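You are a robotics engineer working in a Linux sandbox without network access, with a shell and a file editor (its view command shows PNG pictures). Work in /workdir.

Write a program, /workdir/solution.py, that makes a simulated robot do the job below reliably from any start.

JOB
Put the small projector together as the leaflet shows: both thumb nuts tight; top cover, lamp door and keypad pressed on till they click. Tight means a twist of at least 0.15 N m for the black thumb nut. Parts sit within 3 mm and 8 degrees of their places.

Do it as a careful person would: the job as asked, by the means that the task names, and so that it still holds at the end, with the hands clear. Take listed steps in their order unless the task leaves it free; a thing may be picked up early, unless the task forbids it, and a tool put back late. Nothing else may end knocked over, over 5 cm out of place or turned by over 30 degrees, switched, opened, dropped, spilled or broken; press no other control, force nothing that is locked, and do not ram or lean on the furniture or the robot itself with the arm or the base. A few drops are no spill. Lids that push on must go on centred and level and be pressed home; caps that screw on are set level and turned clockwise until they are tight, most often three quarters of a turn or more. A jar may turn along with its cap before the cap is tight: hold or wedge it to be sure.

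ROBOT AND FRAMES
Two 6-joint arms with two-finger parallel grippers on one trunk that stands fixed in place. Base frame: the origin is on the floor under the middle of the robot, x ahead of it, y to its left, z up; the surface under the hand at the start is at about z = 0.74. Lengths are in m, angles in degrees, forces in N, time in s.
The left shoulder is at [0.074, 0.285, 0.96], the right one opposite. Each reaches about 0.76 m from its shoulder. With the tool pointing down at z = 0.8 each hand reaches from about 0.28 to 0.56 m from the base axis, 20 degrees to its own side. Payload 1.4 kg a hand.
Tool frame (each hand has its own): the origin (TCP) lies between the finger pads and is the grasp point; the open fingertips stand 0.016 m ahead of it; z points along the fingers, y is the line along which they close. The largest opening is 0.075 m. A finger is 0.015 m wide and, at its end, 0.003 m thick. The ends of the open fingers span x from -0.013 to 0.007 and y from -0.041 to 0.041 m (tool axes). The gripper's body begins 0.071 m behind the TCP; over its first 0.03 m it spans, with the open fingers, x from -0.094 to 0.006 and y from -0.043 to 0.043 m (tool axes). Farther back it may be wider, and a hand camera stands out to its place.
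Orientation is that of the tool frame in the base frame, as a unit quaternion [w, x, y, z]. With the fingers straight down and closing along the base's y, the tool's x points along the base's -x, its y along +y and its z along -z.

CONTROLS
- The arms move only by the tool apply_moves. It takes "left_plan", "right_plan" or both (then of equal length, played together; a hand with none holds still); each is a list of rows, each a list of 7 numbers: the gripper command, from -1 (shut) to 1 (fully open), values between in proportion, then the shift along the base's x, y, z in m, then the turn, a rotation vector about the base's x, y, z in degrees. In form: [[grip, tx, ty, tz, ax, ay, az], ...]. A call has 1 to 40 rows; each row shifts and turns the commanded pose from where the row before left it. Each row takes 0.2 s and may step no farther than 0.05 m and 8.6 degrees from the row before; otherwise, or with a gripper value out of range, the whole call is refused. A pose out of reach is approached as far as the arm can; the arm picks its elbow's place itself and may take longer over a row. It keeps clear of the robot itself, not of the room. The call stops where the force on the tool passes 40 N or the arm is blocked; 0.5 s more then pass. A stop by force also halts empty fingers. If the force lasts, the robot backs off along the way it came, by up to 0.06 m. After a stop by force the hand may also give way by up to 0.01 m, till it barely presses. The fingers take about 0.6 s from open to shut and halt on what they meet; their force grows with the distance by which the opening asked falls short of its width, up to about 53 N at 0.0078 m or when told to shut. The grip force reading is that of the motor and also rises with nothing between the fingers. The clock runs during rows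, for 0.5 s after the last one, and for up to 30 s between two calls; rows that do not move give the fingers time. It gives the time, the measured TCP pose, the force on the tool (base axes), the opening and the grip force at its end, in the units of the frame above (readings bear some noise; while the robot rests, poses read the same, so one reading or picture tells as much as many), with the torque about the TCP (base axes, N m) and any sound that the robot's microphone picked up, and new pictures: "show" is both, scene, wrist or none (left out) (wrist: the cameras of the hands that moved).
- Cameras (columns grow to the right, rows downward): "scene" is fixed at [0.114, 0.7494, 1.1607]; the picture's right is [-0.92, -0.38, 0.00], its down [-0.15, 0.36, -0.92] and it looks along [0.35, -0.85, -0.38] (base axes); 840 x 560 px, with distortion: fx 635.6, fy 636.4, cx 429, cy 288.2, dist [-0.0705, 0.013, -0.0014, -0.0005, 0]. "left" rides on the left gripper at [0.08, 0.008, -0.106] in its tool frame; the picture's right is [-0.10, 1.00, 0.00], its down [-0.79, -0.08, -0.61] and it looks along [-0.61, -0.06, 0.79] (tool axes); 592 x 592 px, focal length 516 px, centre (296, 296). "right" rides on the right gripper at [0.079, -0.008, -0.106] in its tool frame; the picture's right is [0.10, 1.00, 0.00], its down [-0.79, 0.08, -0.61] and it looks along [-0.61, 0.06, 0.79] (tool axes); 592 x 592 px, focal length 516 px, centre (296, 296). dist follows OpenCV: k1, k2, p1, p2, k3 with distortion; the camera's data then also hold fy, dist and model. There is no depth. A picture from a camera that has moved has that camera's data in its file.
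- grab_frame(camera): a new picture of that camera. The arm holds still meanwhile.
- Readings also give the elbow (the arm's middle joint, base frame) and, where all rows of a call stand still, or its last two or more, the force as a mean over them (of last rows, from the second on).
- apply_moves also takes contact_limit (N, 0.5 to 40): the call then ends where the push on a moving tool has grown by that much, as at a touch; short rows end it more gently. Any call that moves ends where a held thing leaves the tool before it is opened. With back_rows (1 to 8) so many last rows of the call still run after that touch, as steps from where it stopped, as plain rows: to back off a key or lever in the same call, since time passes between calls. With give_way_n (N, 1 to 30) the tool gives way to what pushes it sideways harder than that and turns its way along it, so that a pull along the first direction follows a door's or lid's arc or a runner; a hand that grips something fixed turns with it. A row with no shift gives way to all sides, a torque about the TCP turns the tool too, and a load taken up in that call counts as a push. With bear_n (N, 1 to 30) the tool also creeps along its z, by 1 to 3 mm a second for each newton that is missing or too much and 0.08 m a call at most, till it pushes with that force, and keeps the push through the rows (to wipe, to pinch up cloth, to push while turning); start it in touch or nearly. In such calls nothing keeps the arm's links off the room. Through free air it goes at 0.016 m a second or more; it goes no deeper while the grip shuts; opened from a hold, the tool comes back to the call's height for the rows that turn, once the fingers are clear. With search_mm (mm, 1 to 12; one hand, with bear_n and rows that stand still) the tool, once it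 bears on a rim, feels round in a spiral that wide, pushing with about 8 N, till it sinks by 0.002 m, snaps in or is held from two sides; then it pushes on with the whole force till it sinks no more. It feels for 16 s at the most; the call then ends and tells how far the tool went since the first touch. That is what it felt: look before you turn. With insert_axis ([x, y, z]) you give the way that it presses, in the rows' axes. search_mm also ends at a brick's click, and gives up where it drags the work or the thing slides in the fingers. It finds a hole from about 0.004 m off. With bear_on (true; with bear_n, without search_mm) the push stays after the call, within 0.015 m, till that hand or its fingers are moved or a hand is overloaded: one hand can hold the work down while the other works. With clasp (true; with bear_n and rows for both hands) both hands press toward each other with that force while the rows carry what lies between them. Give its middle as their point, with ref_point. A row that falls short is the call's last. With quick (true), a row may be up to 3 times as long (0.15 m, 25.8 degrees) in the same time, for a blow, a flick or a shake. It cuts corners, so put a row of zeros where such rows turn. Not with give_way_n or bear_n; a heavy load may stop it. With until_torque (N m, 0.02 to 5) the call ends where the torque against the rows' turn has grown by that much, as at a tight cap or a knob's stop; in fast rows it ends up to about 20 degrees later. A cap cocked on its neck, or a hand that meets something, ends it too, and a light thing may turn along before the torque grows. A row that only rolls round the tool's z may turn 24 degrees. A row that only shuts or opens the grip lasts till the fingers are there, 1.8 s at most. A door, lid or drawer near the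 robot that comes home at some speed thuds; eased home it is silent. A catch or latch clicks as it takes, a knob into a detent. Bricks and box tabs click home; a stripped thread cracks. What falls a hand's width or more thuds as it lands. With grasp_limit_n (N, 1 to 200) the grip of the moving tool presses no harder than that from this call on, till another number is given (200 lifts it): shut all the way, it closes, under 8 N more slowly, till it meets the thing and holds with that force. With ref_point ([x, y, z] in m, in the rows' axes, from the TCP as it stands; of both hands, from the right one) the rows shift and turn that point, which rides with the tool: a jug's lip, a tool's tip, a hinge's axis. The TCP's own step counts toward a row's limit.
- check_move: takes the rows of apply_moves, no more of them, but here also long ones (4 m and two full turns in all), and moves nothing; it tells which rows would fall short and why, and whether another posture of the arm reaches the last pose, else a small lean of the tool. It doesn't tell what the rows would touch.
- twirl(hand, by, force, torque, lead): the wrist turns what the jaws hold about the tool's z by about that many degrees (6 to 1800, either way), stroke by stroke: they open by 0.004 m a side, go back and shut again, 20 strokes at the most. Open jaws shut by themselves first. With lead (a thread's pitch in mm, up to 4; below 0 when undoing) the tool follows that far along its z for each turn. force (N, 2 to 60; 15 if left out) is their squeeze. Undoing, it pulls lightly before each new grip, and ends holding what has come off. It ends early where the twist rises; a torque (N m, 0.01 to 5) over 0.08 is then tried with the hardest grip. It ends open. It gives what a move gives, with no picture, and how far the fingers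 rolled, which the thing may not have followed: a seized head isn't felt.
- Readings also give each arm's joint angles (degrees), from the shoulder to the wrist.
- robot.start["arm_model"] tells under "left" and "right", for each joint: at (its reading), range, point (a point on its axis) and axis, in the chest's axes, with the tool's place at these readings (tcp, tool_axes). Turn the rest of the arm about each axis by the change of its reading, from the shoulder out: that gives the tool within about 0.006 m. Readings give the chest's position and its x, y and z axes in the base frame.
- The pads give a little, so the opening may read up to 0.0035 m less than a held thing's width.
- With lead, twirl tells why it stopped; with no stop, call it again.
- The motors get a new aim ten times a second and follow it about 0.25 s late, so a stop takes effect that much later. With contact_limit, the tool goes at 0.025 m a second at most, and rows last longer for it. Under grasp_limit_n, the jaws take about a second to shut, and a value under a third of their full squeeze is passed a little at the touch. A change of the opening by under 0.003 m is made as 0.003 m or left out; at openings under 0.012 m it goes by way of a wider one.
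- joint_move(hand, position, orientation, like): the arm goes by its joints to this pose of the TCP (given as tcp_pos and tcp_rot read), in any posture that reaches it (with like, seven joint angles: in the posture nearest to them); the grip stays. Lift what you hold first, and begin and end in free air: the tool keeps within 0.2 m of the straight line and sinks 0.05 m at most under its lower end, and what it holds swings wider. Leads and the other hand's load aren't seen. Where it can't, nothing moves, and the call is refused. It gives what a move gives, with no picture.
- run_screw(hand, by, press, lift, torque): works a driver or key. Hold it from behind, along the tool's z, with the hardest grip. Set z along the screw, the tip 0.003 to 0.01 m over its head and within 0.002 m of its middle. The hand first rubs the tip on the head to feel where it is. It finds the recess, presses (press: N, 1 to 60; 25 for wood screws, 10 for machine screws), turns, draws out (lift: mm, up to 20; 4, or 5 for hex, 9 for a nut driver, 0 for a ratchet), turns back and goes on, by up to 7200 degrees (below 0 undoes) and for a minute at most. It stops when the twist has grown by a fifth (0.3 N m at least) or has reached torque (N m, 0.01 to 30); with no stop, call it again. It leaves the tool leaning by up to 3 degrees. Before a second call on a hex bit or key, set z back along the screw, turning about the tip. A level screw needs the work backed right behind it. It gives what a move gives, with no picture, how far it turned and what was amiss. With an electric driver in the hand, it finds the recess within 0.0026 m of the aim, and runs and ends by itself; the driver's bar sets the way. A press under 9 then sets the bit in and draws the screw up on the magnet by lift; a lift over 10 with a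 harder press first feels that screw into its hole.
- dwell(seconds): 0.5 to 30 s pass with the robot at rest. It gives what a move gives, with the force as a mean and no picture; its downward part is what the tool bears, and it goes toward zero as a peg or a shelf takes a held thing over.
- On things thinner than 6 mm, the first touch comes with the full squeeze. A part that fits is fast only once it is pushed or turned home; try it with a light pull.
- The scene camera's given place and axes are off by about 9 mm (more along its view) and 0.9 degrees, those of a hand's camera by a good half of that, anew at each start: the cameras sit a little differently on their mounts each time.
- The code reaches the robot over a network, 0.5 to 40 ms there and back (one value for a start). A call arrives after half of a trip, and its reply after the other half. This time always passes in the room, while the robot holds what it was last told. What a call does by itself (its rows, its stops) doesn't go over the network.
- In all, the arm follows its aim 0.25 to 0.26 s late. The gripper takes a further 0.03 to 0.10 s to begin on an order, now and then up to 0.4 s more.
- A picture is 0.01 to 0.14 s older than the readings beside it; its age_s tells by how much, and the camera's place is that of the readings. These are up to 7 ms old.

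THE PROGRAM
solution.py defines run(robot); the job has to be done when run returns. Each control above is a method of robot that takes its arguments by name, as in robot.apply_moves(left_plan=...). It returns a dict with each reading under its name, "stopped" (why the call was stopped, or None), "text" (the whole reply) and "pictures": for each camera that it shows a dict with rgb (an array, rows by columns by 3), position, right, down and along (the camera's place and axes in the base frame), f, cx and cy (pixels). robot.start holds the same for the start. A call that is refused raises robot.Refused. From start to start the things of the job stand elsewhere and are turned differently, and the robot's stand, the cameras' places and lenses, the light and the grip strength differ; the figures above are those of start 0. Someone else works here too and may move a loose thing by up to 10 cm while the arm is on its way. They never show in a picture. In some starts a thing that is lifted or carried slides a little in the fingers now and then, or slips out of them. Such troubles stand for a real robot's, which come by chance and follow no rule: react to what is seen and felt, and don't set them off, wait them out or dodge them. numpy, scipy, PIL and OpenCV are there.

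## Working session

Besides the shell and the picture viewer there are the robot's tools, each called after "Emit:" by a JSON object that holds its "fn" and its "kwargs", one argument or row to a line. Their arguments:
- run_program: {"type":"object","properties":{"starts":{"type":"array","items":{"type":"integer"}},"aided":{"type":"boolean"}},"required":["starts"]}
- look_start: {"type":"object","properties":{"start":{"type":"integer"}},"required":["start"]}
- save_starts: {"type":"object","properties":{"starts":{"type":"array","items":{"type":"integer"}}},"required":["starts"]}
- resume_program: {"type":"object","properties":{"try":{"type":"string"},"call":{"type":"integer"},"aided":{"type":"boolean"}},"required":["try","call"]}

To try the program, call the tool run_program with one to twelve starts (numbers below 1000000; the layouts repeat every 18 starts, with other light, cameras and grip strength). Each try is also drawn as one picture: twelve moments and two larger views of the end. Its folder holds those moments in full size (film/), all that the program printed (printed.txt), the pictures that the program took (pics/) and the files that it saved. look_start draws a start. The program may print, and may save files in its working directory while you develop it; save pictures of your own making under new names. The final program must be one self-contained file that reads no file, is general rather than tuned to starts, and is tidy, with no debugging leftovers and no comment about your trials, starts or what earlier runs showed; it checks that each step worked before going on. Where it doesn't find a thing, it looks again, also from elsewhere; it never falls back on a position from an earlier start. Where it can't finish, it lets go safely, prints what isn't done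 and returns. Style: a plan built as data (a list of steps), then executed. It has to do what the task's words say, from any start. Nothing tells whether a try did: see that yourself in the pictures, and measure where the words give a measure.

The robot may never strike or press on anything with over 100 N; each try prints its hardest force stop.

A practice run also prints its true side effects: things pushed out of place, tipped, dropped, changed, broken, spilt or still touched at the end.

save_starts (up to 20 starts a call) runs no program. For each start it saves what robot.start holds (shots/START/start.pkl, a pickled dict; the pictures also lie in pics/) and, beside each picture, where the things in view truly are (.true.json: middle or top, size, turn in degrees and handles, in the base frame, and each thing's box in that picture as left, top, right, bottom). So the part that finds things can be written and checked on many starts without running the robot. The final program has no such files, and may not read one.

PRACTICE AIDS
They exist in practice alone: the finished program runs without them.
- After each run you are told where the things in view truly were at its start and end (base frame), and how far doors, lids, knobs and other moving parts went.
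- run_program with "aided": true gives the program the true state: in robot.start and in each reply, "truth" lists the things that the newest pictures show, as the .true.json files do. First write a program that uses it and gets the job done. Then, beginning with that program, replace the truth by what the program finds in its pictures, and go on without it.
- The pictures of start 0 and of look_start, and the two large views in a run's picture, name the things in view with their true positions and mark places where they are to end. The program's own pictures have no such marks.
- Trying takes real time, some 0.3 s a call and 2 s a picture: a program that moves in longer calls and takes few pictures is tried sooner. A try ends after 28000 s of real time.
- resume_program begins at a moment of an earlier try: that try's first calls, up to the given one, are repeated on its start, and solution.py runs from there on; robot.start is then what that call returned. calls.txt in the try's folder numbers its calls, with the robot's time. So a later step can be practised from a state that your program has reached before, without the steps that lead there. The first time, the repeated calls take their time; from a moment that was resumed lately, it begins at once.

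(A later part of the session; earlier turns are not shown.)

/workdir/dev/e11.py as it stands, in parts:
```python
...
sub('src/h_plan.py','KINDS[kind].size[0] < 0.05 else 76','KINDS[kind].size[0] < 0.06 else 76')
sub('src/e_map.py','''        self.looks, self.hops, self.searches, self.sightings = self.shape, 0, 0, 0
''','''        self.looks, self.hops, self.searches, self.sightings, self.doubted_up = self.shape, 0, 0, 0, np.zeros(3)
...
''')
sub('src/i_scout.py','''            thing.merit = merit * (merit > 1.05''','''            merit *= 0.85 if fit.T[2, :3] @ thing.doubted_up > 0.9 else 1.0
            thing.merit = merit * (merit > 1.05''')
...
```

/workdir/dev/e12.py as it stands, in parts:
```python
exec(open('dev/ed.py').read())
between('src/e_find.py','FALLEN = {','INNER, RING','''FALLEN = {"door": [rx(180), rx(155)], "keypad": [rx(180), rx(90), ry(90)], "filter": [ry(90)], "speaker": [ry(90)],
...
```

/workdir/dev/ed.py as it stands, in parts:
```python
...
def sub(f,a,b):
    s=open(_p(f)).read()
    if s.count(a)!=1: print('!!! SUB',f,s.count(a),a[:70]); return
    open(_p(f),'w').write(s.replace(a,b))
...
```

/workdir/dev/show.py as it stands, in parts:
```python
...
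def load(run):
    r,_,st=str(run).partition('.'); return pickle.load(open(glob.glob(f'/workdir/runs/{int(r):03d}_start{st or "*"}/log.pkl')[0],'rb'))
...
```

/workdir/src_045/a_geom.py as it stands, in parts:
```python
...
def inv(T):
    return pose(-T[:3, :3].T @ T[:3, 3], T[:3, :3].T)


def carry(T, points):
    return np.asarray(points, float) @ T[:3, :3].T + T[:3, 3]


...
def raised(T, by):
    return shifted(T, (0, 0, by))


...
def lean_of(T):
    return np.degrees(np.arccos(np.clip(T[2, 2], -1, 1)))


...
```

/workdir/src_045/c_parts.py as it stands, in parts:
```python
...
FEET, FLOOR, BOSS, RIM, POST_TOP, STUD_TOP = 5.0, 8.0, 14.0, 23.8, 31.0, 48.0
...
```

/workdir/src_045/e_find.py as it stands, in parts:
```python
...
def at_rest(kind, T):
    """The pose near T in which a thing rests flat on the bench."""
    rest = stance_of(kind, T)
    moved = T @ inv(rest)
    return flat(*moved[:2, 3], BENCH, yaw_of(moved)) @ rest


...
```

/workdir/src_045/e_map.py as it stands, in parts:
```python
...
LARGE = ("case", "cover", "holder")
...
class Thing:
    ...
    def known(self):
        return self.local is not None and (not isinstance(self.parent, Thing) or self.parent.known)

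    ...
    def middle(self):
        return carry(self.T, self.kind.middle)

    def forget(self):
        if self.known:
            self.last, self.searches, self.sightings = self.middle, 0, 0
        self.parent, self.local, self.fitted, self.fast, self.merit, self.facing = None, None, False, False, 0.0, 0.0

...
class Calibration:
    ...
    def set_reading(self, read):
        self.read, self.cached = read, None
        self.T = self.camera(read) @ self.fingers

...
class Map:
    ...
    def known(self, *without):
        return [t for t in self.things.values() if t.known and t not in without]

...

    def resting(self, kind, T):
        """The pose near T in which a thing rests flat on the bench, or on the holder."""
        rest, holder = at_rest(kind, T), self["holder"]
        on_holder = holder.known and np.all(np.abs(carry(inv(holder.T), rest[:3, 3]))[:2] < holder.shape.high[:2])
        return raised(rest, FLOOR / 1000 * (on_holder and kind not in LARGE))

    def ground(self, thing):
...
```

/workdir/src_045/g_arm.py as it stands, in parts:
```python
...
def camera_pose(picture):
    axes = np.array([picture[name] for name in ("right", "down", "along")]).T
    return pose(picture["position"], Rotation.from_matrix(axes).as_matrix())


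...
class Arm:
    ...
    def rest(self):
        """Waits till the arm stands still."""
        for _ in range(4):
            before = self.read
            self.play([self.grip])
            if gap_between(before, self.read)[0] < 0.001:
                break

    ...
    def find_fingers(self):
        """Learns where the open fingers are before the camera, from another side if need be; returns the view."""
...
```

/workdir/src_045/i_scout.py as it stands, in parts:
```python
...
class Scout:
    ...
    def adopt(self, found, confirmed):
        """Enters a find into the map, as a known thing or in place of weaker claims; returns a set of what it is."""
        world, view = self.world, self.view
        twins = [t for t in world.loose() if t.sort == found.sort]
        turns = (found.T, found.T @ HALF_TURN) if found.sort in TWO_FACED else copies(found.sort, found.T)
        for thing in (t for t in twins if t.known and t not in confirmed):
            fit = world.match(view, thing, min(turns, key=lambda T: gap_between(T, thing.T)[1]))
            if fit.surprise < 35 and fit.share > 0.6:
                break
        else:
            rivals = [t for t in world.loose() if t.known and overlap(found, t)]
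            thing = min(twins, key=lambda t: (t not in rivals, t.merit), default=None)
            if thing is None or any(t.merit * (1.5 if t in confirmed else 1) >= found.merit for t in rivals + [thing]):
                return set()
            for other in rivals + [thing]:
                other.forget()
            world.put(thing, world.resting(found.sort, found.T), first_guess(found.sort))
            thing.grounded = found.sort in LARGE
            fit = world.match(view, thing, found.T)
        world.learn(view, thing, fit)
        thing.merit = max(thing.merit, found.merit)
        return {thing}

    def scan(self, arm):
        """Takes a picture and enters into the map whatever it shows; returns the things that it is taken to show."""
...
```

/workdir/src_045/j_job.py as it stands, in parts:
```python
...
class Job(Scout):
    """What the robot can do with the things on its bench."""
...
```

View /workdir/runs/045_start530/film.png

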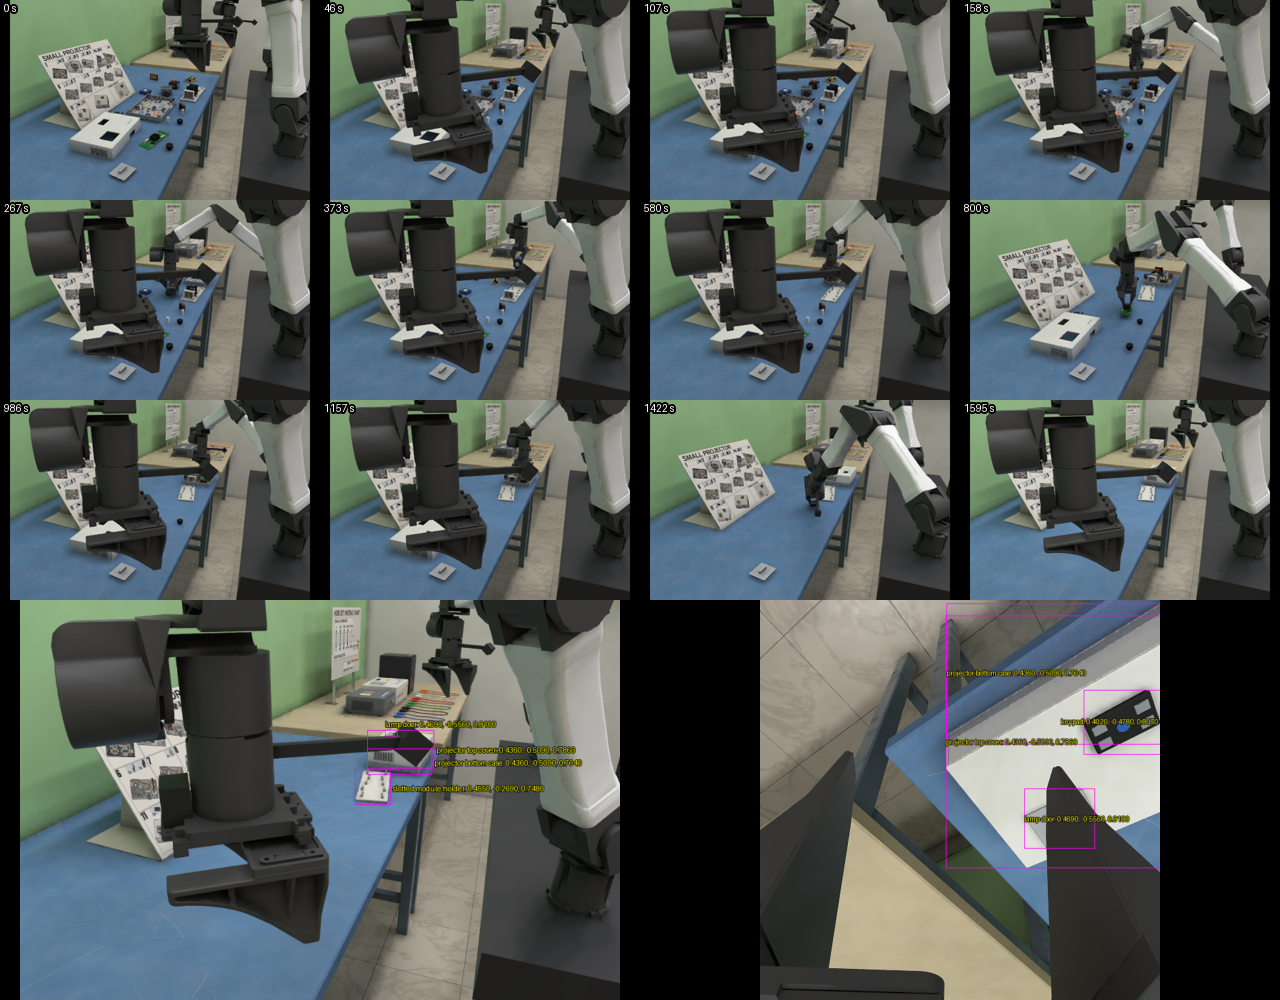

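View /workdir/v/search0.jpg

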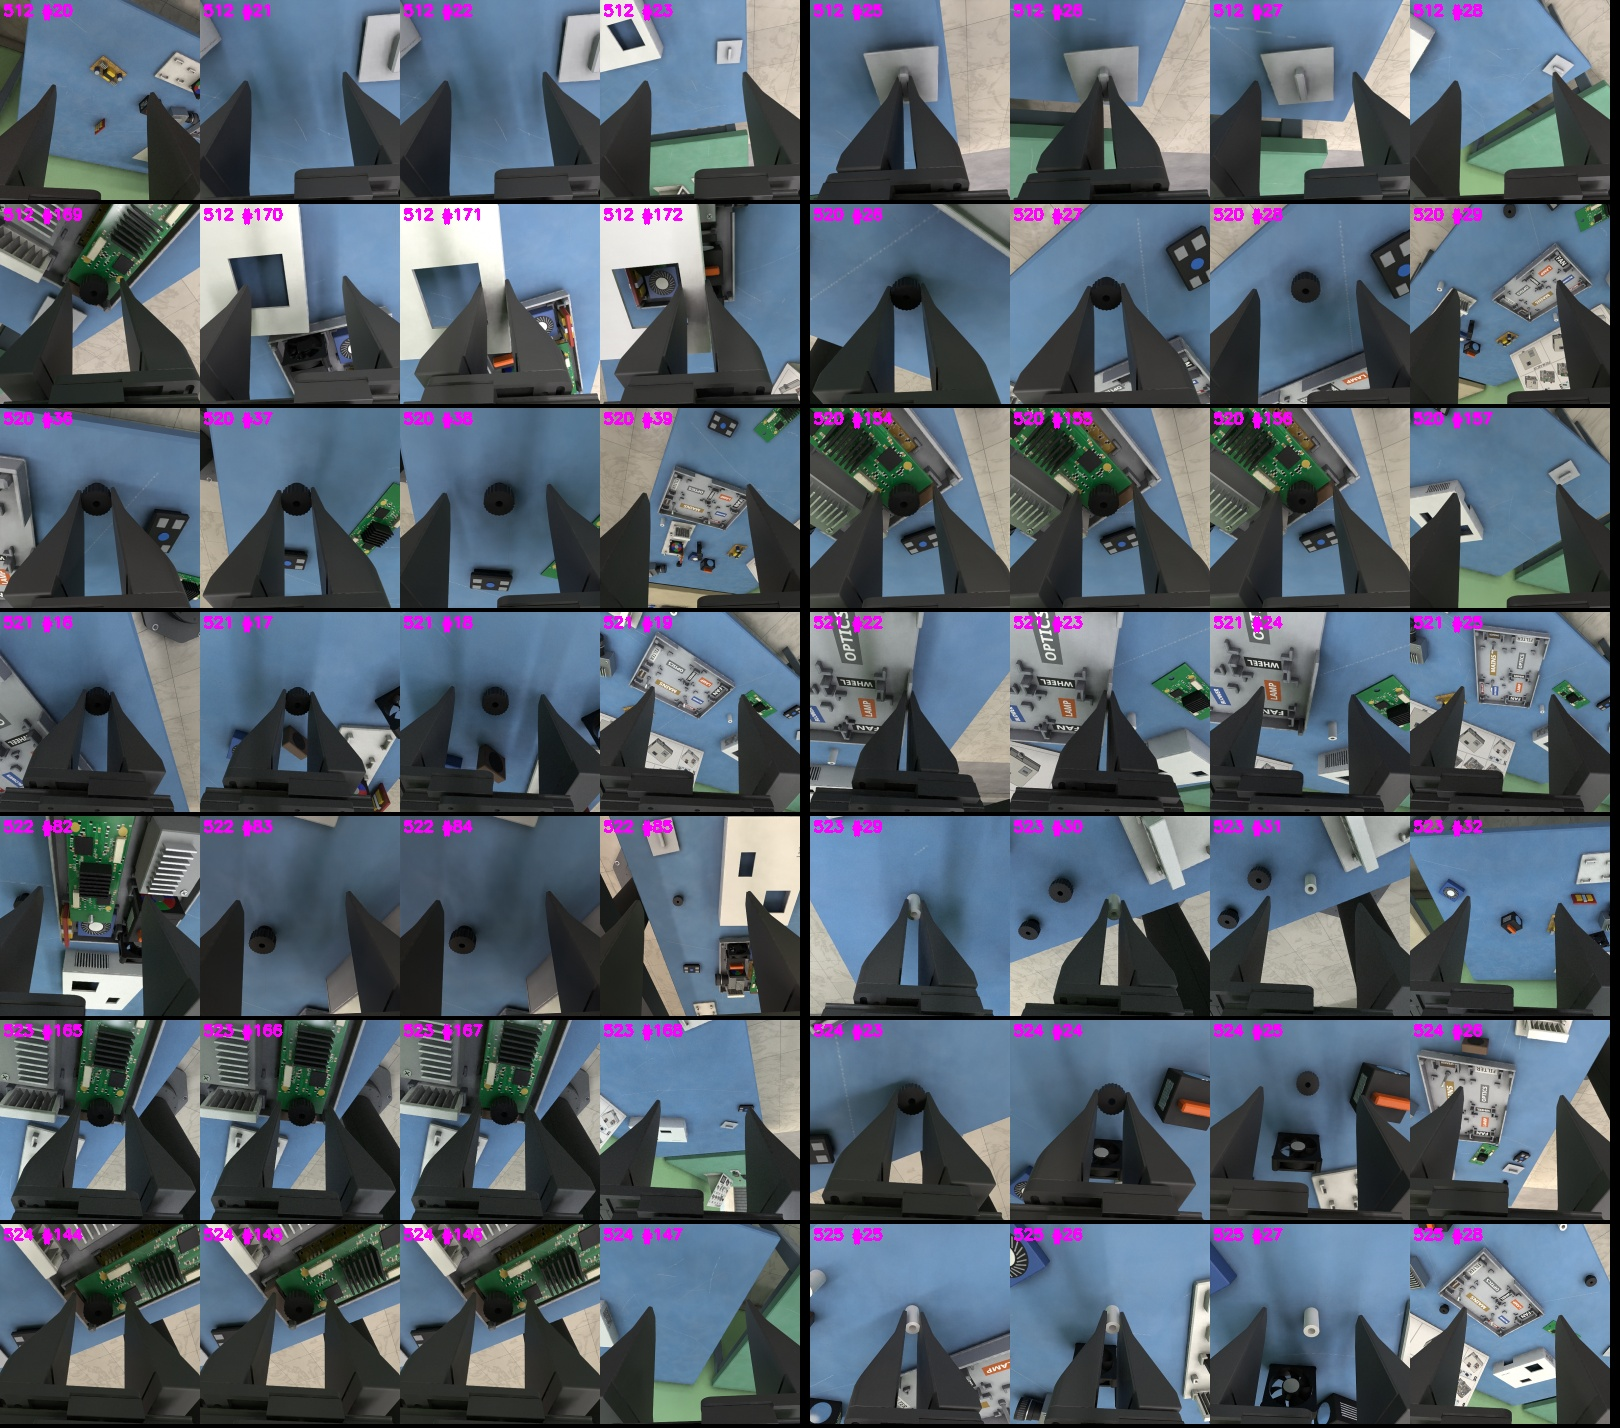

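View /workdir/v/search1.jpg

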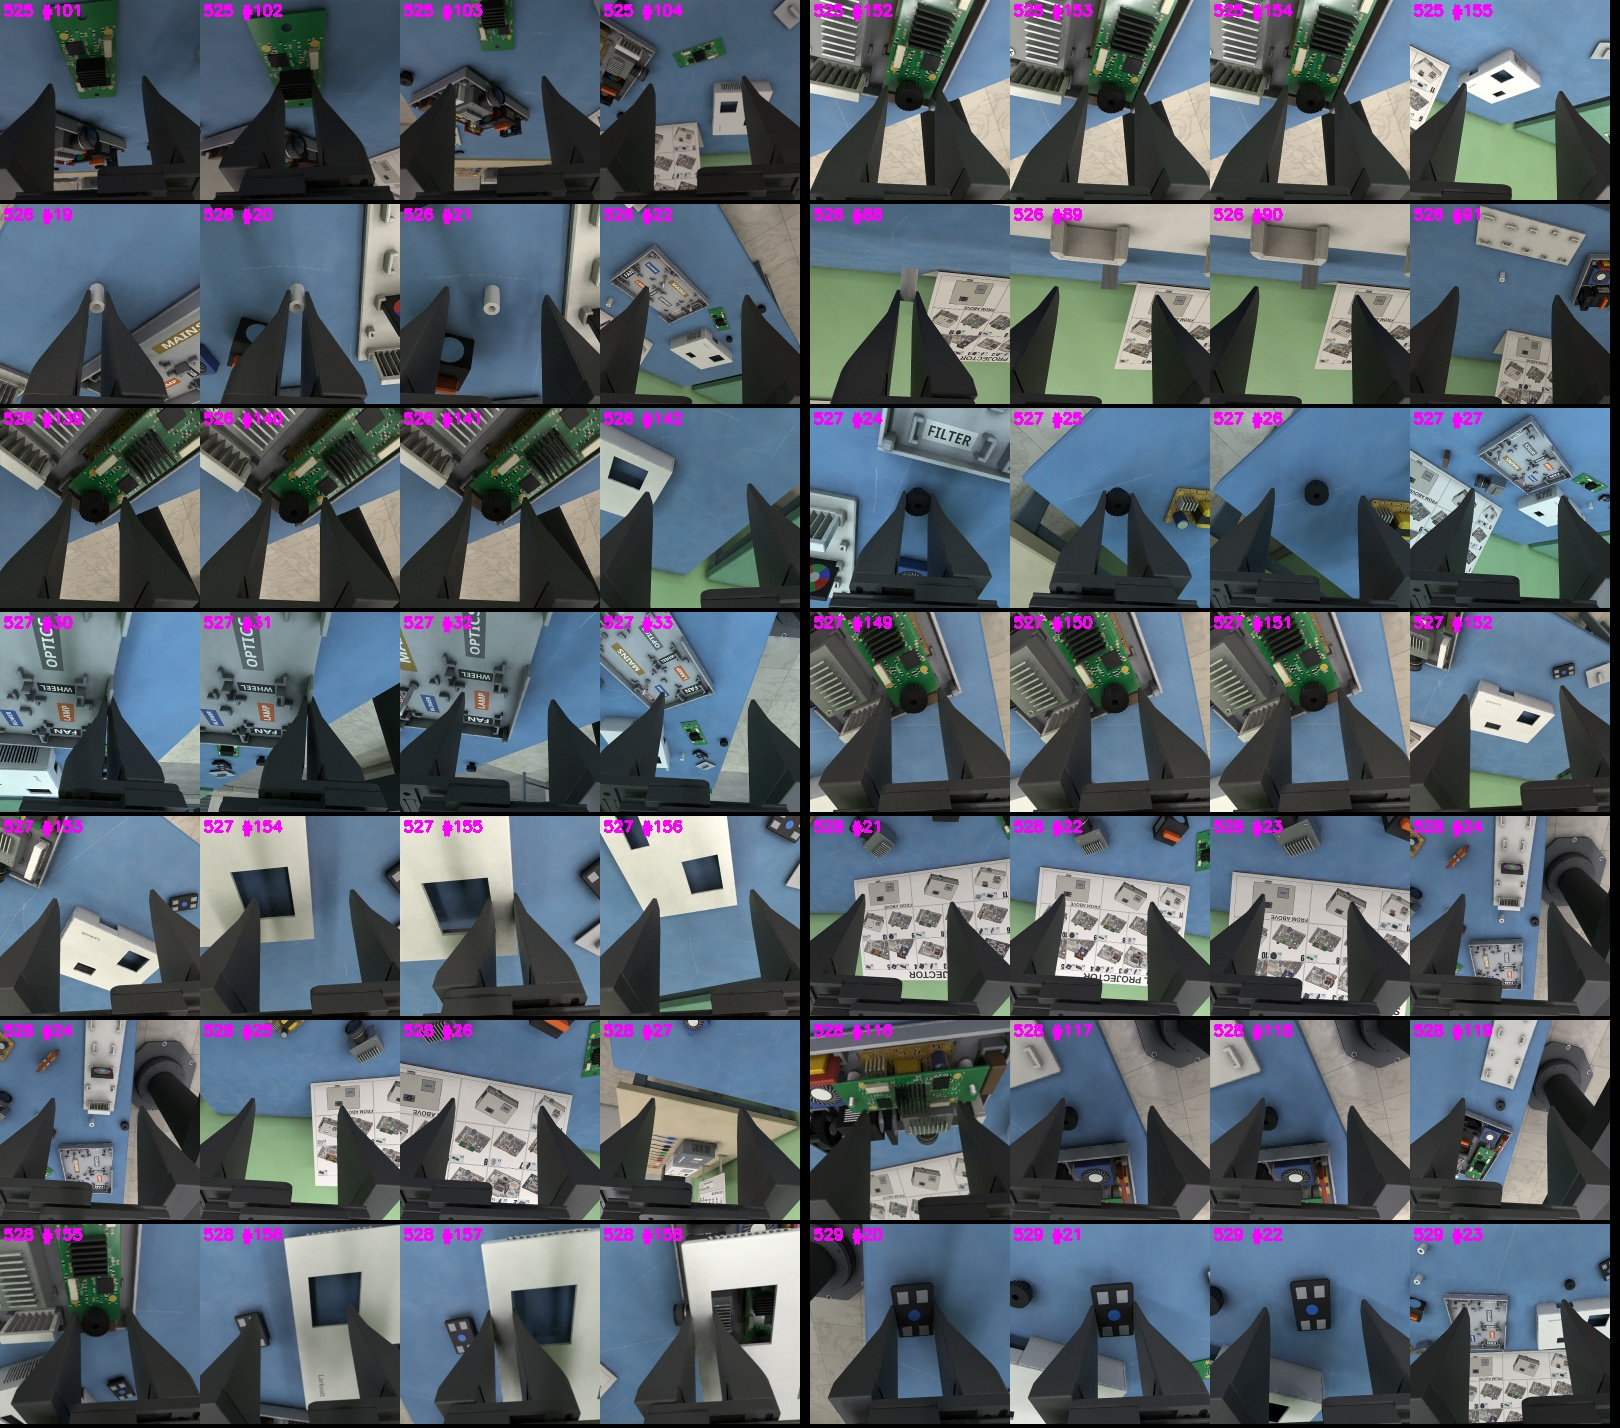

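View /workdir/v/search2.jpg

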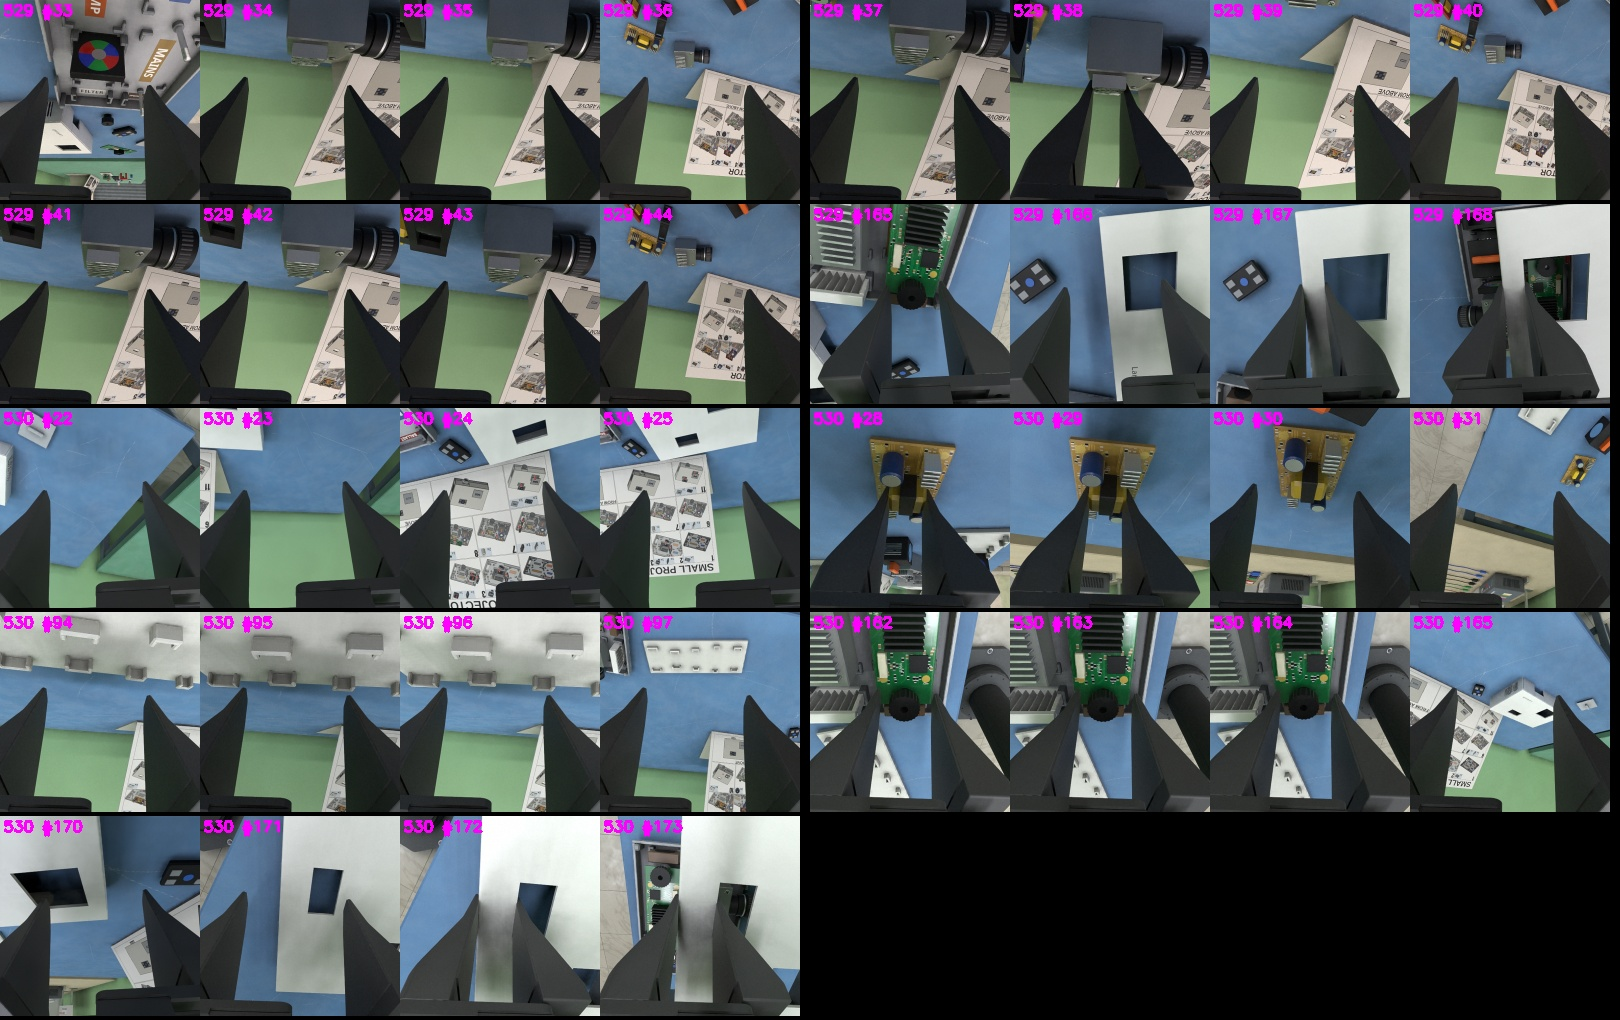

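```bash
cd /workdir; cat > dev/slips.py <<'E'
import sys,glob,json,cv2,numpy as np
def tile(f,t,s=200):
    im=cv2.resize(cv2.imread(f),(s,s),interpolation=cv2.INTER_AREA); cv2.putText(im,t,(3,15),0,.5,(255,0,255),2); return im
rows=[]
for d in sorted(glob.glob(f'/workdir/runs/{int(sys.argv[1]):03d}_start*')):
    fs=sorted((f for f in glob.glob(d+'/pics/*.png') if 'scene' not in f),key=lambda f:int(f.split('/')[-1].split('_')[0]))
    s=d.split('start')[1]; ims=[cv2.resize(cv2.imread(f),(148,148),interpolation=cv2.INTER_AREA).astype(float) for f in fs]
    shut=[]
    for h in ('left','right'):
        ref=np.array([im for im,f in zip(ims,fs) if h in f and json.load(open(f[:-4]+'.json'))['position'][2]>.93][:9]).mean(3)
        dark=(np.percentile(ref,75,axis=0)<85).astype(np.uint8); dark[:88]=0; dark[112:]=0
        inner=(cv2.dilate(dark,np.ones((1,11),np.uint8))>0)&(cv2.dilate(dark,np.ones((1,5),np.uint8))==0); inner[:,:30]=False; inner[:,125:]=False
        for i,(im,f) in enumerate(zip(ims,fs)):
            if h in f:
                p=im[inner]; q=im[72:84][np.percentile(ref,75,axis=0)[72:84]<85]
                grey=lambda p:np.mean((p.mean(1)<95)&(np.ptp(p,axis=1)<22))
                shut.append((i,grey(p)>.8 or grey(q)<.6))
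    shut=[c for _,c in sorted(shut)]
    lone=[i for i in range(1,len(fs)-1) if shut[i] and not shut[i-1] and not shut[i+1]]
    print(s,lone)
    for i in lone: rows.append(np.pad(np.hstack([tile(fs[k],f'{s} #{k}',170) for k in (i-1,i,i+1)]),((0,4),(0,10),(0,0))))
    if s=='530':
        t=[tile(fs[k],f'{s} #{k}',260) for k in range(84,108)]; cv2.imwrite('/workdir/v/a.jpg',np.vstack([np.hstack(t[i:i+6]) for i in range(0,24,6)]))
while len(rows)%3: rows.append(rows[0]*0)
cv2.imwrite('/workdir/v/b.jpg',np.vstack([np.hstack(rows[i:i+3]) for i in range(0,len(rows),3)])); print(len(rows))
E
python dev/slips.py 45
```

```text
512 [62, 74]
520 []
521 []
522 []
523 []
524 []
525 [102]
526 []
527 [155]
528 []
529 [38, 50, 119]
530 []
9
```

View /workdir/v/a.jpg

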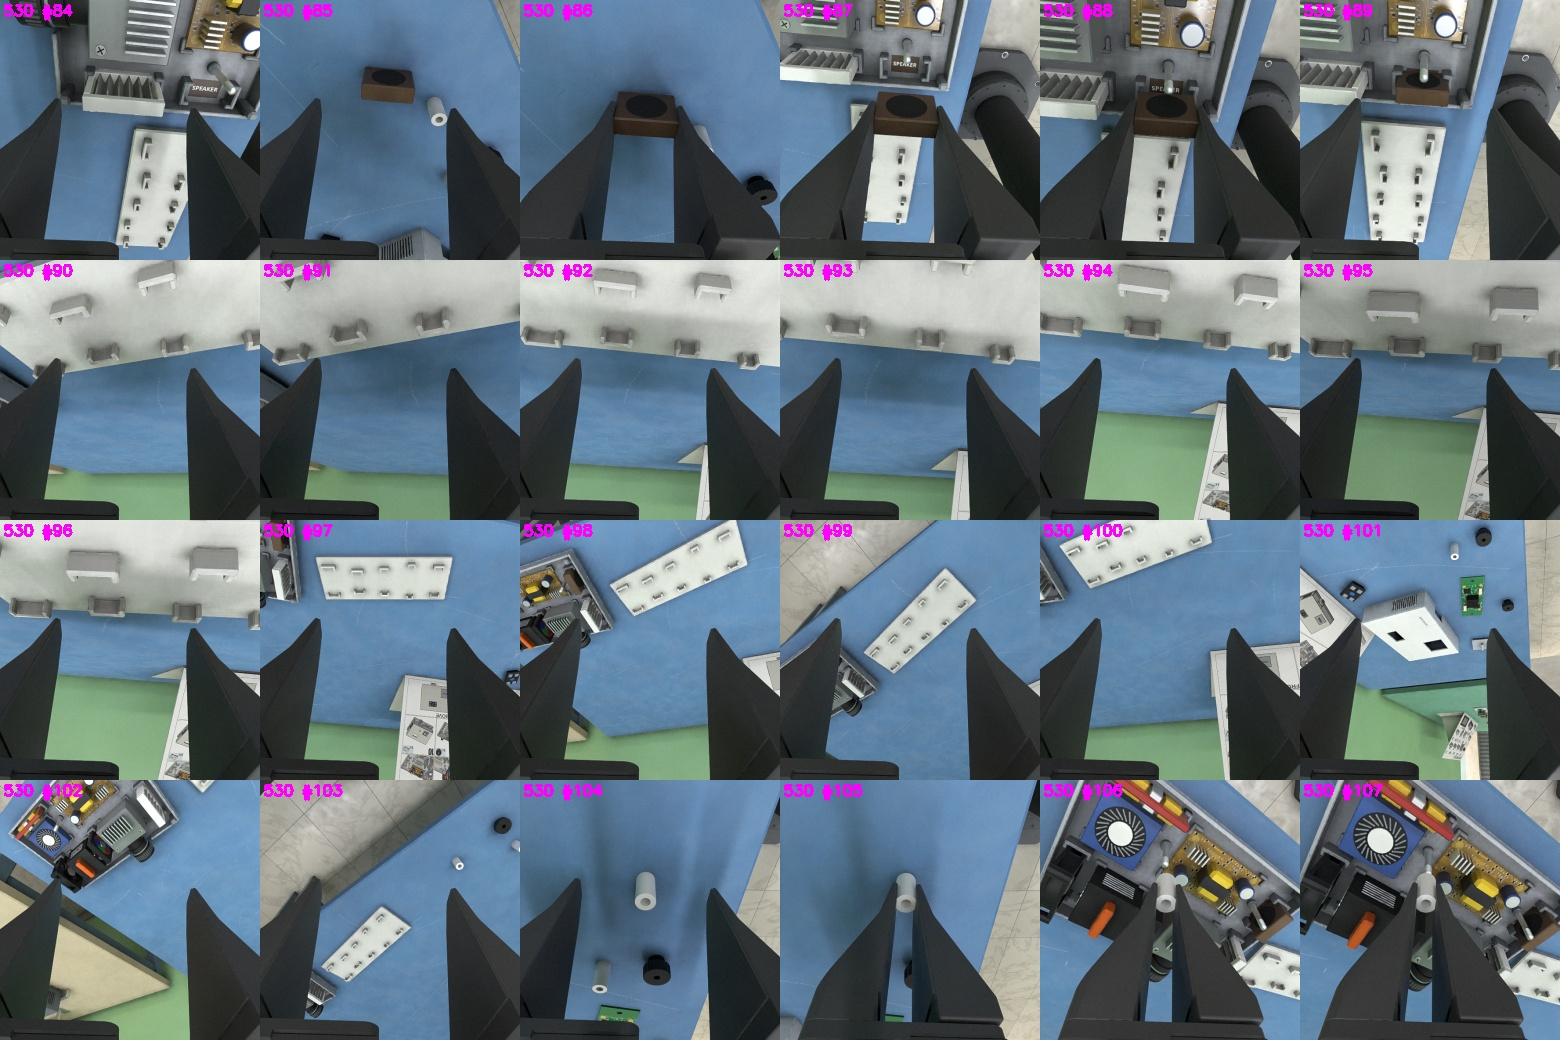

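View /workdir/v/b.jpg

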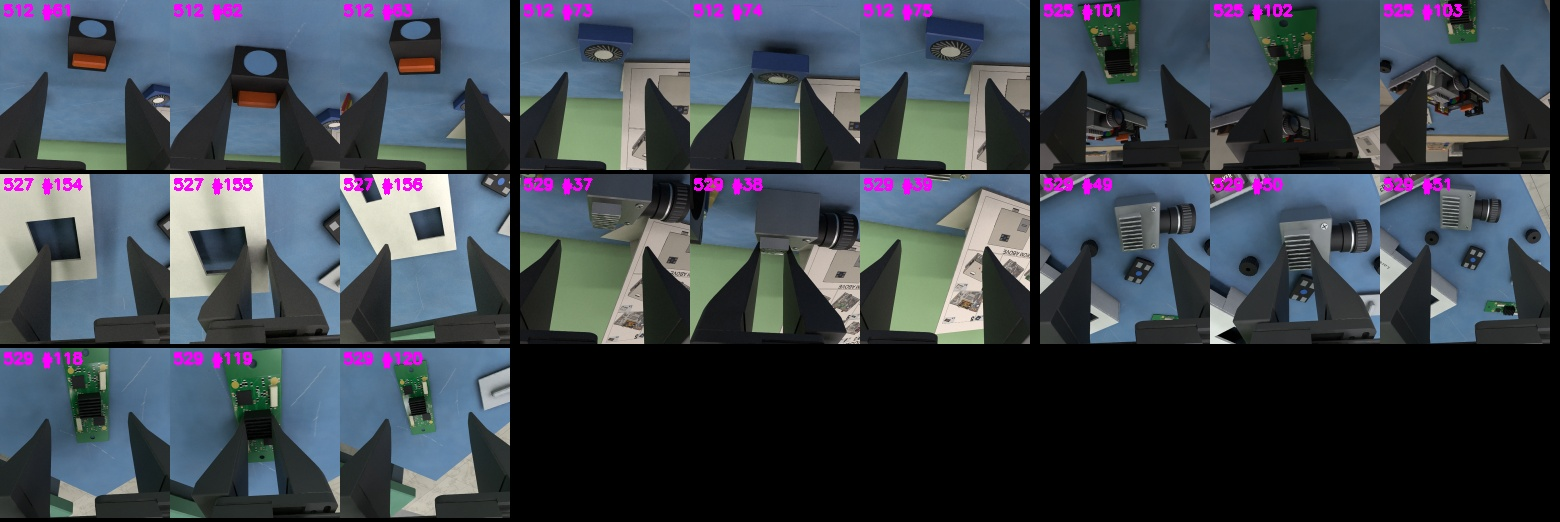

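Emit:
{"fn": "save_starts", "kwargs": {
  "starts": [530]
}}

```text
shots/530: start.pkl, pics/000_scene.true.json, pics/000_right.true.json, pics/000_left.true.json
```

```bash
cd /workdir; cat dev/all.py | head -20; cat > dev/replay.py <<'E'
exec(open('/workdir/dev/all.py').read())
import glob,json,pickle
from PIL import Image
np.set_printoptions(precision=3,suppress=True,linewidth=200)
run,count=sys.argv[1],int(sys.argv[2]); s=run.split('start')[1]
class R:
    Refused=RuntimeError; start=pickle.load(open(f'/workdir/shots/{s}/start.pkl','rb'))
    def grab_frame(self,camera): return {'pictures':{camera:self.p}}
r=R(); j=Job(r)
fs=sorted((f for f in glob.glob(f'/workdir/runs/{run}/pics/*.png') if '000_' not in f),key=lambda f:int(f.split('/')[-1].split('_')[0]))
for k,f in enumerate(fs[:count]):
    p=json.load(open(f[:-3]+'json')); p['rgb']=np.array(Image.open(f).convert('RGB')); r.p=p
    arm=j.arms['left' if 'left' in f else 'right']; arm.read=camera_pose(p)@inv(arm.eye.mount); arm.eye.set_reading(arm.read)
    if k<2: arm.find_fingers(); continue
    j.scan(arm); print(k,arm.hand,[(t.name,t.middle.round(3).tolist(),round(lean_of(t.T)),round(t.merit,2),t.sightings) for t in j.world.known() if t.sort in('spacer','holder')],flush=True)
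E
```

```text
import glob
for f in sorted(glob.glob('/workdir/src/*.py'))+['/workdir/dev/vis.py']: exec(compile(open(f).read(),f,'exec'))
def quat_R(q): return Rotation.from_quat([q[1],q[2],q[3],q[0]]).as_matrix()
```

```bash
cd /workdir; timeout 200 python dev/replay.py 045_start530 24
```

```text
2 right [('spacer 1', [0.45, -0.308, 0.746], 90, np.float64(1.52), 1)]
3 right [('spacer 1', [0.453, -0.302, 0.746], 90, np.float64(1.52), 1), ('spacer 2', [0.435, 0.074, 0.754], 0, np.float64(2.01), 1)]
4 right [('holder', [0.421, -0.262, 0.749], 0, np.float64(2.5), 1), ('spacer 1', [0.452, -0.302, 0.745], 91, np.float64(1.52), 2), ('spacer 2', [0.435, 0.075, 0.754], 0, np.float64(2.01), 1)]
5 right [('holder', [0.421, -0.26, 0.749], 0, np.float64(2.5), 2), ('spacer 1', [0.453, -0.301, 0.746], 91, np.float64(1.52), 2), ('spacer 2', [0.435, 0.077, 0.753], 0, np.float64(2.01), 2)]
6 right [('holder', [0.421, -0.257, 0.749], 0, np.float64(2.5), 2), ('spacer 1', [0.453, -0.297, 0.746], 91, np.float64(1.52), 2), ('spacer 2', [0.433, 0.08, 0.753], 0, np.float64(2.01), 2)]
7 left [('holder', [0.421, -0.262, 0.749], 0, np.float64(2.5), 2), ('spacer 1', [0.453, -0.302, 0.746], 91, np.float64(1.52), 2), ('spacer 2', [0.435, 0.075, 0.753], 0, np.float64(2.01), 2)]
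8 left [('holder', [0.422, -0.262, 0.749], 0, np.float64(2.5), 2), ('spacer 1', [0.453, -0.303, 0.746], 91, np.float64(1.52), 2), ('spacer 2', [0.437, 0.074, 0.753], 0, np.float64(2.01), 2)]
9 left [('holder', [0.422, -0.262, 0.749], 0, np.float64(2.5), 2), ('spacer 1', [0.453, -0.303, 0.746], 91, np.float64(1.52), 2), ('spacer 2', [0.438, 0.074, 0.753], 0, np.float64(2.01), 2)]
10 left [('holder', [0.422, -0.262, 0.749], 0, np.float64(2.5), 2), ('spacer 1', [0.453, -0.303, 0.746], 91, np.float64(1.52), 2), ('spacer 2', [0.439, 0.075, 0.752], 0, np.float64(2.01), 3)]
11 left [('holder', [0.422, -0.262, 0.749], 0, np.float64(2.5), 2), ('spacer 1', [0.454, -0.302, 0.746], 91, np.float64(1.52), 2), ('spacer 2', [0.438, 0.075, 0.753], 0, np.float64(2.01), 3)]
12 left [('holder', [0.422, -0.262, 0.749], 0, np.float64(2.5), 3), ('spacer 1', [0.453, -0.303, 0.746], 91, np.float64(1.52), 2), ('spacer 2', [0.437, 0.075, 0.753], 0, np.float64(2.01), 3)]
13 right [('holder', [0.422, -0.262, 0.749], 0, np.float64(2.5), 3), ('spacer 1', [0.453, -0.303, 0.746], 91, np.float64(1.52), 2), ('spacer 2', [0.437, 0.075, 0.753], 0, np.float64(2.01), 3)]
14 right [('holder', [0.422, -0.262, 0.749], 0, np.float64(2.5), 3), ('spacer 1', [0.453, -0.302, 0.746], 91, np.float64(1.52), 2), ('spacer 2', [0.436, 0.075, 0.753], 0, np.float64(2.01), 3)]
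15 right [('holder', [0.422, -0.262, 0.749], 0, np.float64(2.5), 4), ('spacer 1', [0.453, -0.302, 0.746], 91, np.float64(1.52), 2), ('spacer 2', [0.436, 0.075, 0.753], 0, np.float64(2.01), 3)]
16 right [('holder', [0.422, -0.262, 0.749], 0, np.float64(2.5), 4), ('spacer 1', [0.453, -0.302, 0.746], 91, np.float64(1.52), 2), ('spacer 2', [0.436, 0.076, 0.753], 0, np.float64(2.01), 3)]
17 right [('holder', [0.422, -0.262, 0.749], 0, np.float64(2.5), 4), ('spacer 1', [0.453, -0.302, 0.746], 91, np.float64(1.52), 2), ('spacer 2', [0.436, 0.076, 0.753], 0, np.float64(2.01), 3)]
18 right [('holder', [0.422, -0.261, 0.749], 0, np.float64(2.5), 5), ('spacer 1', [0.453, -0.302, 0.746], 91, np.float64(1.52), 2), ('spacer 2', [0.436, 0.076, 0.753], 0, np.float64(2.01), 3)]
19 right [('holder', [0.422, -0.261, 0.749], 0, np.float64(2.5), 5), ('spacer 1', [0.454, -0.301, 0.746], 91, np.float64(1.52), 2), ('spacer 2', [0.436, 0.076, 0.753], 0, np.float64(2.01), 3)]
20 left [('holder', [0.422, -0.261, 0.749], 0, np.float64(2.5), 5), ('spacer 1', [0.453, -0.301, 0.746], 91, np.float64(1.52), 2), ('spacer 2', [0.436, 0.076, 0.753], 0, np.float64(2.01), 3)]
21 left [('holder', [0.422, -0.261, 0.749], 0, np.float64(2.5), 5), ('spacer 1', [0.453, -0.301, 0.746], 91, np.float64(1.52), 2), ('spacer 2', [0.436, 0.076, 0.753], 0, np.float64(2.01), 3)]
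22 left [('holder', [0.422, -0.261, 0.749], 0, np.float64(2.5), 5), ('spacer 1', [0.453, -0.301, 0.746], 91, np.float64(1.52), 2), ('spacer 2', [0.436, 0.076, 0.753], 0, np.float64(2.01), 3)]
23 left [('holder', [0.422, -0.261, 0.749], 0, np.float64(2.5), 5), ('spacer 1', [0.453, -0.301, 0.746], 91, np.float64(1.52), 2), ('spacer 2', [0.436, 0.076, 0.753], 0, np.float64(2.01), 3)]
```

```bash
cd /workdir; cat > /tmp/fix.py <<'E'
exec(open('dev/ed.py').read())
sub('src/e_map.py','''        rest, holder = at_rest(kind, T), self["holder"]
        on_holder = holder.known and np.all(np.abs(carry(inv(holder.T), rest[:3, 3]))[:2] < holder.shape.high[:2])
        return raised(rest, FLOOR / 1000 * (on_holder and kind not in LARGE))
''','''        rest = at_rest(kind, T)
        return raised(rest, FLOOR / 1000 * (self.over_holder(rest[:3, 3]) and kind not in LARGE))
''')
sub('src/e_map.py','''    def resting(self, kind, T):
''','''    def over_holder(self, point, margin=0.0):
        holder = self["holder"]
        return holder.known and np.all(np.abs(carry(inv(holder.T), point))[:2] < holder.shape.high[:2] + margin)

    def resting(self, kind, T):
''')
sub('src/i_scout.py','''        """Enters a find into the map, as a known thing or in place of weaker claims; returns a set of what it is."""
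''','''        """Enters a find into the map, as a known thing or in place of weaker claims; returns a set of what it is.

        The holder's edge can pass for a lying part, so such parts are looked for anew once the holder is found."""
''')
sub('src/i_scout.py','''            thing.grounded = found.sort in LARGE
''','''            for other in world.known() if found.sort == "holder" else ():
                if lean_of(other.T) > 45 and world.over_holder(other.middle, 0.005):
                    other.forget()
            thing.grounded = found.sort in LARGE
''')
E
python /tmp/fix.py; diff -r src src_045; timeout 200 python dev/replay.py 045_start530 24 | cut -c1-230
```

```text
diff -r src/e_map.py src_045/e_map.py
266,269d265
<     def over_holder(self, point, margin=0.0):
<         holder = self["holder"]
<         return holder.known and np.all(np.abs(carry(inv(holder.T), point))[:2] < holder.shape.high[:2] + margin)
< 
272,273c268,270
<         rest = at_rest(kind, T)
<         return raised(rest, FLOOR / 1000 * (self.over_holder(rest[:3, 3]) and kind not in LARGE))
---
>         rest, holder = at_rest(kind, T), self["holder"]
>         on_holder = holder.known and np.all(np.abs(carry(inv(holder.T), rest[:3, 3]))[:2] < holder.shape.high[:2])
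>         return raised(rest, FLOOR / 1000 * (on_holder and kind not in LARGE))
diff -r src/i_scout.py src_045/i_scout.py
140,142c140
<         """Enters a find into the map, as a known thing or in place of weaker claims; returns a set of what it is.
< 
<         The holder's edge can pass for a lying part, so such parts are looked for anew once the holder is found."""
---
>         """Enters a find into the map, as a known thing or in place of weaker claims; returns a set of what it is."""
158,160d155
<             for other in world.known() if found.sort == "holder" else ():
<                 if lean_of(other.T) > 45 and world.over_holder(other.middle, 0.005):
<                     other.forget()
2 right [('spacer 1', [0.45, -0.308, 0.746], 90, np.float64(1.52), 1)]
3 right [('spacer 1', [0.453, -0.302, 0.746], 90, np.float64(1.52), 1), ('spacer 2', [0.435, 0.074, 0.754], 0, np.float64(2.01), 1)]
4 right [('holder', [0.421, -0.261, 0.749], 0, np.float64(2.5), 1), ('spacer 2', [0.435, 0.075, 0.754], 0, np.float64(2.01), 1)]
5 right [('holder', [0.421, -0.26, 0.749], 0, np.float64(2.5), 2), ('spacer 1', [0.402, -0.014, 0.755], 0, np.float64(1.9), 1), ('spacer 2', [0.435, 0.077, 0.753], 0, np.float64(2.01), 2)]
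6 right [('holder', [0.421, -0.257, 0.749], 0, np.float64(2.5), 2), ('spacer 1', [0.4, -0.011, 0.755], 0, np.float64(1.9), 1), ('spacer 2', [0.433, 0.08, 0.753], 0, np.float64(2.01), 2)]
7 left [('holder', [0.421, -0.261, 0.749], 0, np.float64(2.5), 2), ('spacer 1', [0.402, -0.015, 0.755], 0, np.float64(1.9), 1), ('spacer 2', [0.435, 0.075, 0.753], 0, np.float64(2.01), 2)]
8 left [('holder', [0.422, -0.262, 0.749], 0, np.float64(2.5), 2), ('spacer 1', [0.403, -0.016, 0.755], 0, np.float64(1.9), 1), ('spacer 2', [0.437, 0.074, 0.753], 0, np.float64(2.01), 2)]
9 left [('holder', [0.422, -0.262, 0.749], 0, np.float64(2.5), 2), ('spacer 1', [0.404, -0.016, 0.755], 0, np.float64(1.9), 1), ('spacer 2', [0.438, 0.075, 0.753], 0, np.float64(2.01), 2)]
10 left [('holder', [0.422, -0.262, 0.749], 0, np.float64(2.5), 2), ('spacer 1', [0.404, -0.015, 0.755], 0, np.float64(1.9), 1), ('spacer 2', [0.438, 0.075, 0.752], 0, np.float64(2.01), 3)]
11 left [('holder', [0.422, -0.262, 0.749], 0, np.float64(2.5), 2), ('spacer 1', [0.404, -0.015, 0.755], 0, np.float64(1.9), 1), ('spacer 2', [0.438, 0.075, 0.752], 0, np.float64(2.01), 3)]
12 left [('holder', [0.422, -0.262, 0.749], 0, np.float64(2.5), 3), ('spacer 1', [0.404, -0.015, 0.753], 0, np.float64(1.98), 2), ('spacer 2', [0.437, 0.075, 0.753], 0, np.float64(2.01), 3)]
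13 right [('holder', [0.422, -0.262, 0.749], 0, np.float64(2.5), 3), ('spacer 1', [0.404, -0.015, 0.753], 0, np.float64(1.98), 2), ('spacer 2', [0.437, 0.075, 0.753], 0, np.float64(2.01), 3)]
14 right [('holder', [0.422, -0.262, 0.749], 0, np.float64(2.5), 3), ('spacer 1', [0.404, -0.014, 0.753], 0, np.float64(1.98), 2), ('spacer 2', [0.436, 0.076, 0.753], 0, np.float64(2.01), 3)]
15 right [('holder', [0.422, -0.262, 0.749], 0, np.float64(2.5), 4), ('spacer 1', [0.404, -0.014, 0.753], 0, np.float64(1.98), 2), ('spacer 2', [0.436, 0.076, 0.753], 0, np.float64(2.01), 3)]
16 right [('holder', [0.422, -0.262, 0.749], 0, np.float64(2.5), 4), ('spacer 1', [0.404, -0.014, 0.753], 0, np.float64(1.98), 2), ('spacer 2', [0.436, 0.076, 0.753], 0, np.float64(2.01), 3)]
17 right [('holder', [0.422, -0.262, 0.749], 0, np.float64(2.5), 4), ('spacer 1', [0.404, -0.014, 0.753], 0, np.float64(1.98), 2), ('spacer 2', [0.436, 0.076, 0.753], 0, np.float64(2.01), 3)]
18 right [('holder', [0.422, -0.261, 0.749], 0, np.float64(2.5), 5), ('spacer 1', [0.404, -0.014, 0.753], 0, np.float64(1.98), 2), ('spacer 2', [0.436, 0.076, 0.753], 0, np.float64(2.01), 3)]
19 right [('holder', [0.422, -0.261, 0.749], 0, np.float64(2.5), 5), ('spacer 1', [0.404, -0.014, 0.753], 0, np.float64(1.98), 2), ('spacer 2', [0.436, 0.076, 0.753], 0, np.float64(2.01), 3)]
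20 left [('holder', [0.422, -0.261, 0.749], 0, np.float64(2.5), 5), ('spacer 1', [0.403, -0.014, 0.753], 0, np.float64(1.98), 2), ('spacer 2', [0.436, 0.076, 0.753], 0, np.float64(2.01), 3)]
21 left [('holder', [0.422, -0.261, 0.749], 0, np.float64(2.5), 5), ('spacer 1', [0.403, -0.014, 0.753], 0, np.float64(1.98), 2), ('spacer 2', [0.436, 0.076, 0.753], 0, np.float64(2.01), 3)]
22 left [('holder', [0.422, -0.261, 0.749], 0, np.float64(2.5), 5), ('spacer 1', [0.403, -0.014, 0.753], 0, np.float64(1.98), 2), ('spacer 2', [0.436, 0.076, 0.753], 0, np.float64(2.01), 3)]
23 left [('holder', [0.422, -0.261, 0.749], 0, np.float64(2.5), 5), ('spacer 1', [0.403, -0.014, 0.753], 0, np.float64(1.98), 2), ('spacer 2', [0.436, 0.076, 0.753], 0, np.float64(2.01), 3)]
```

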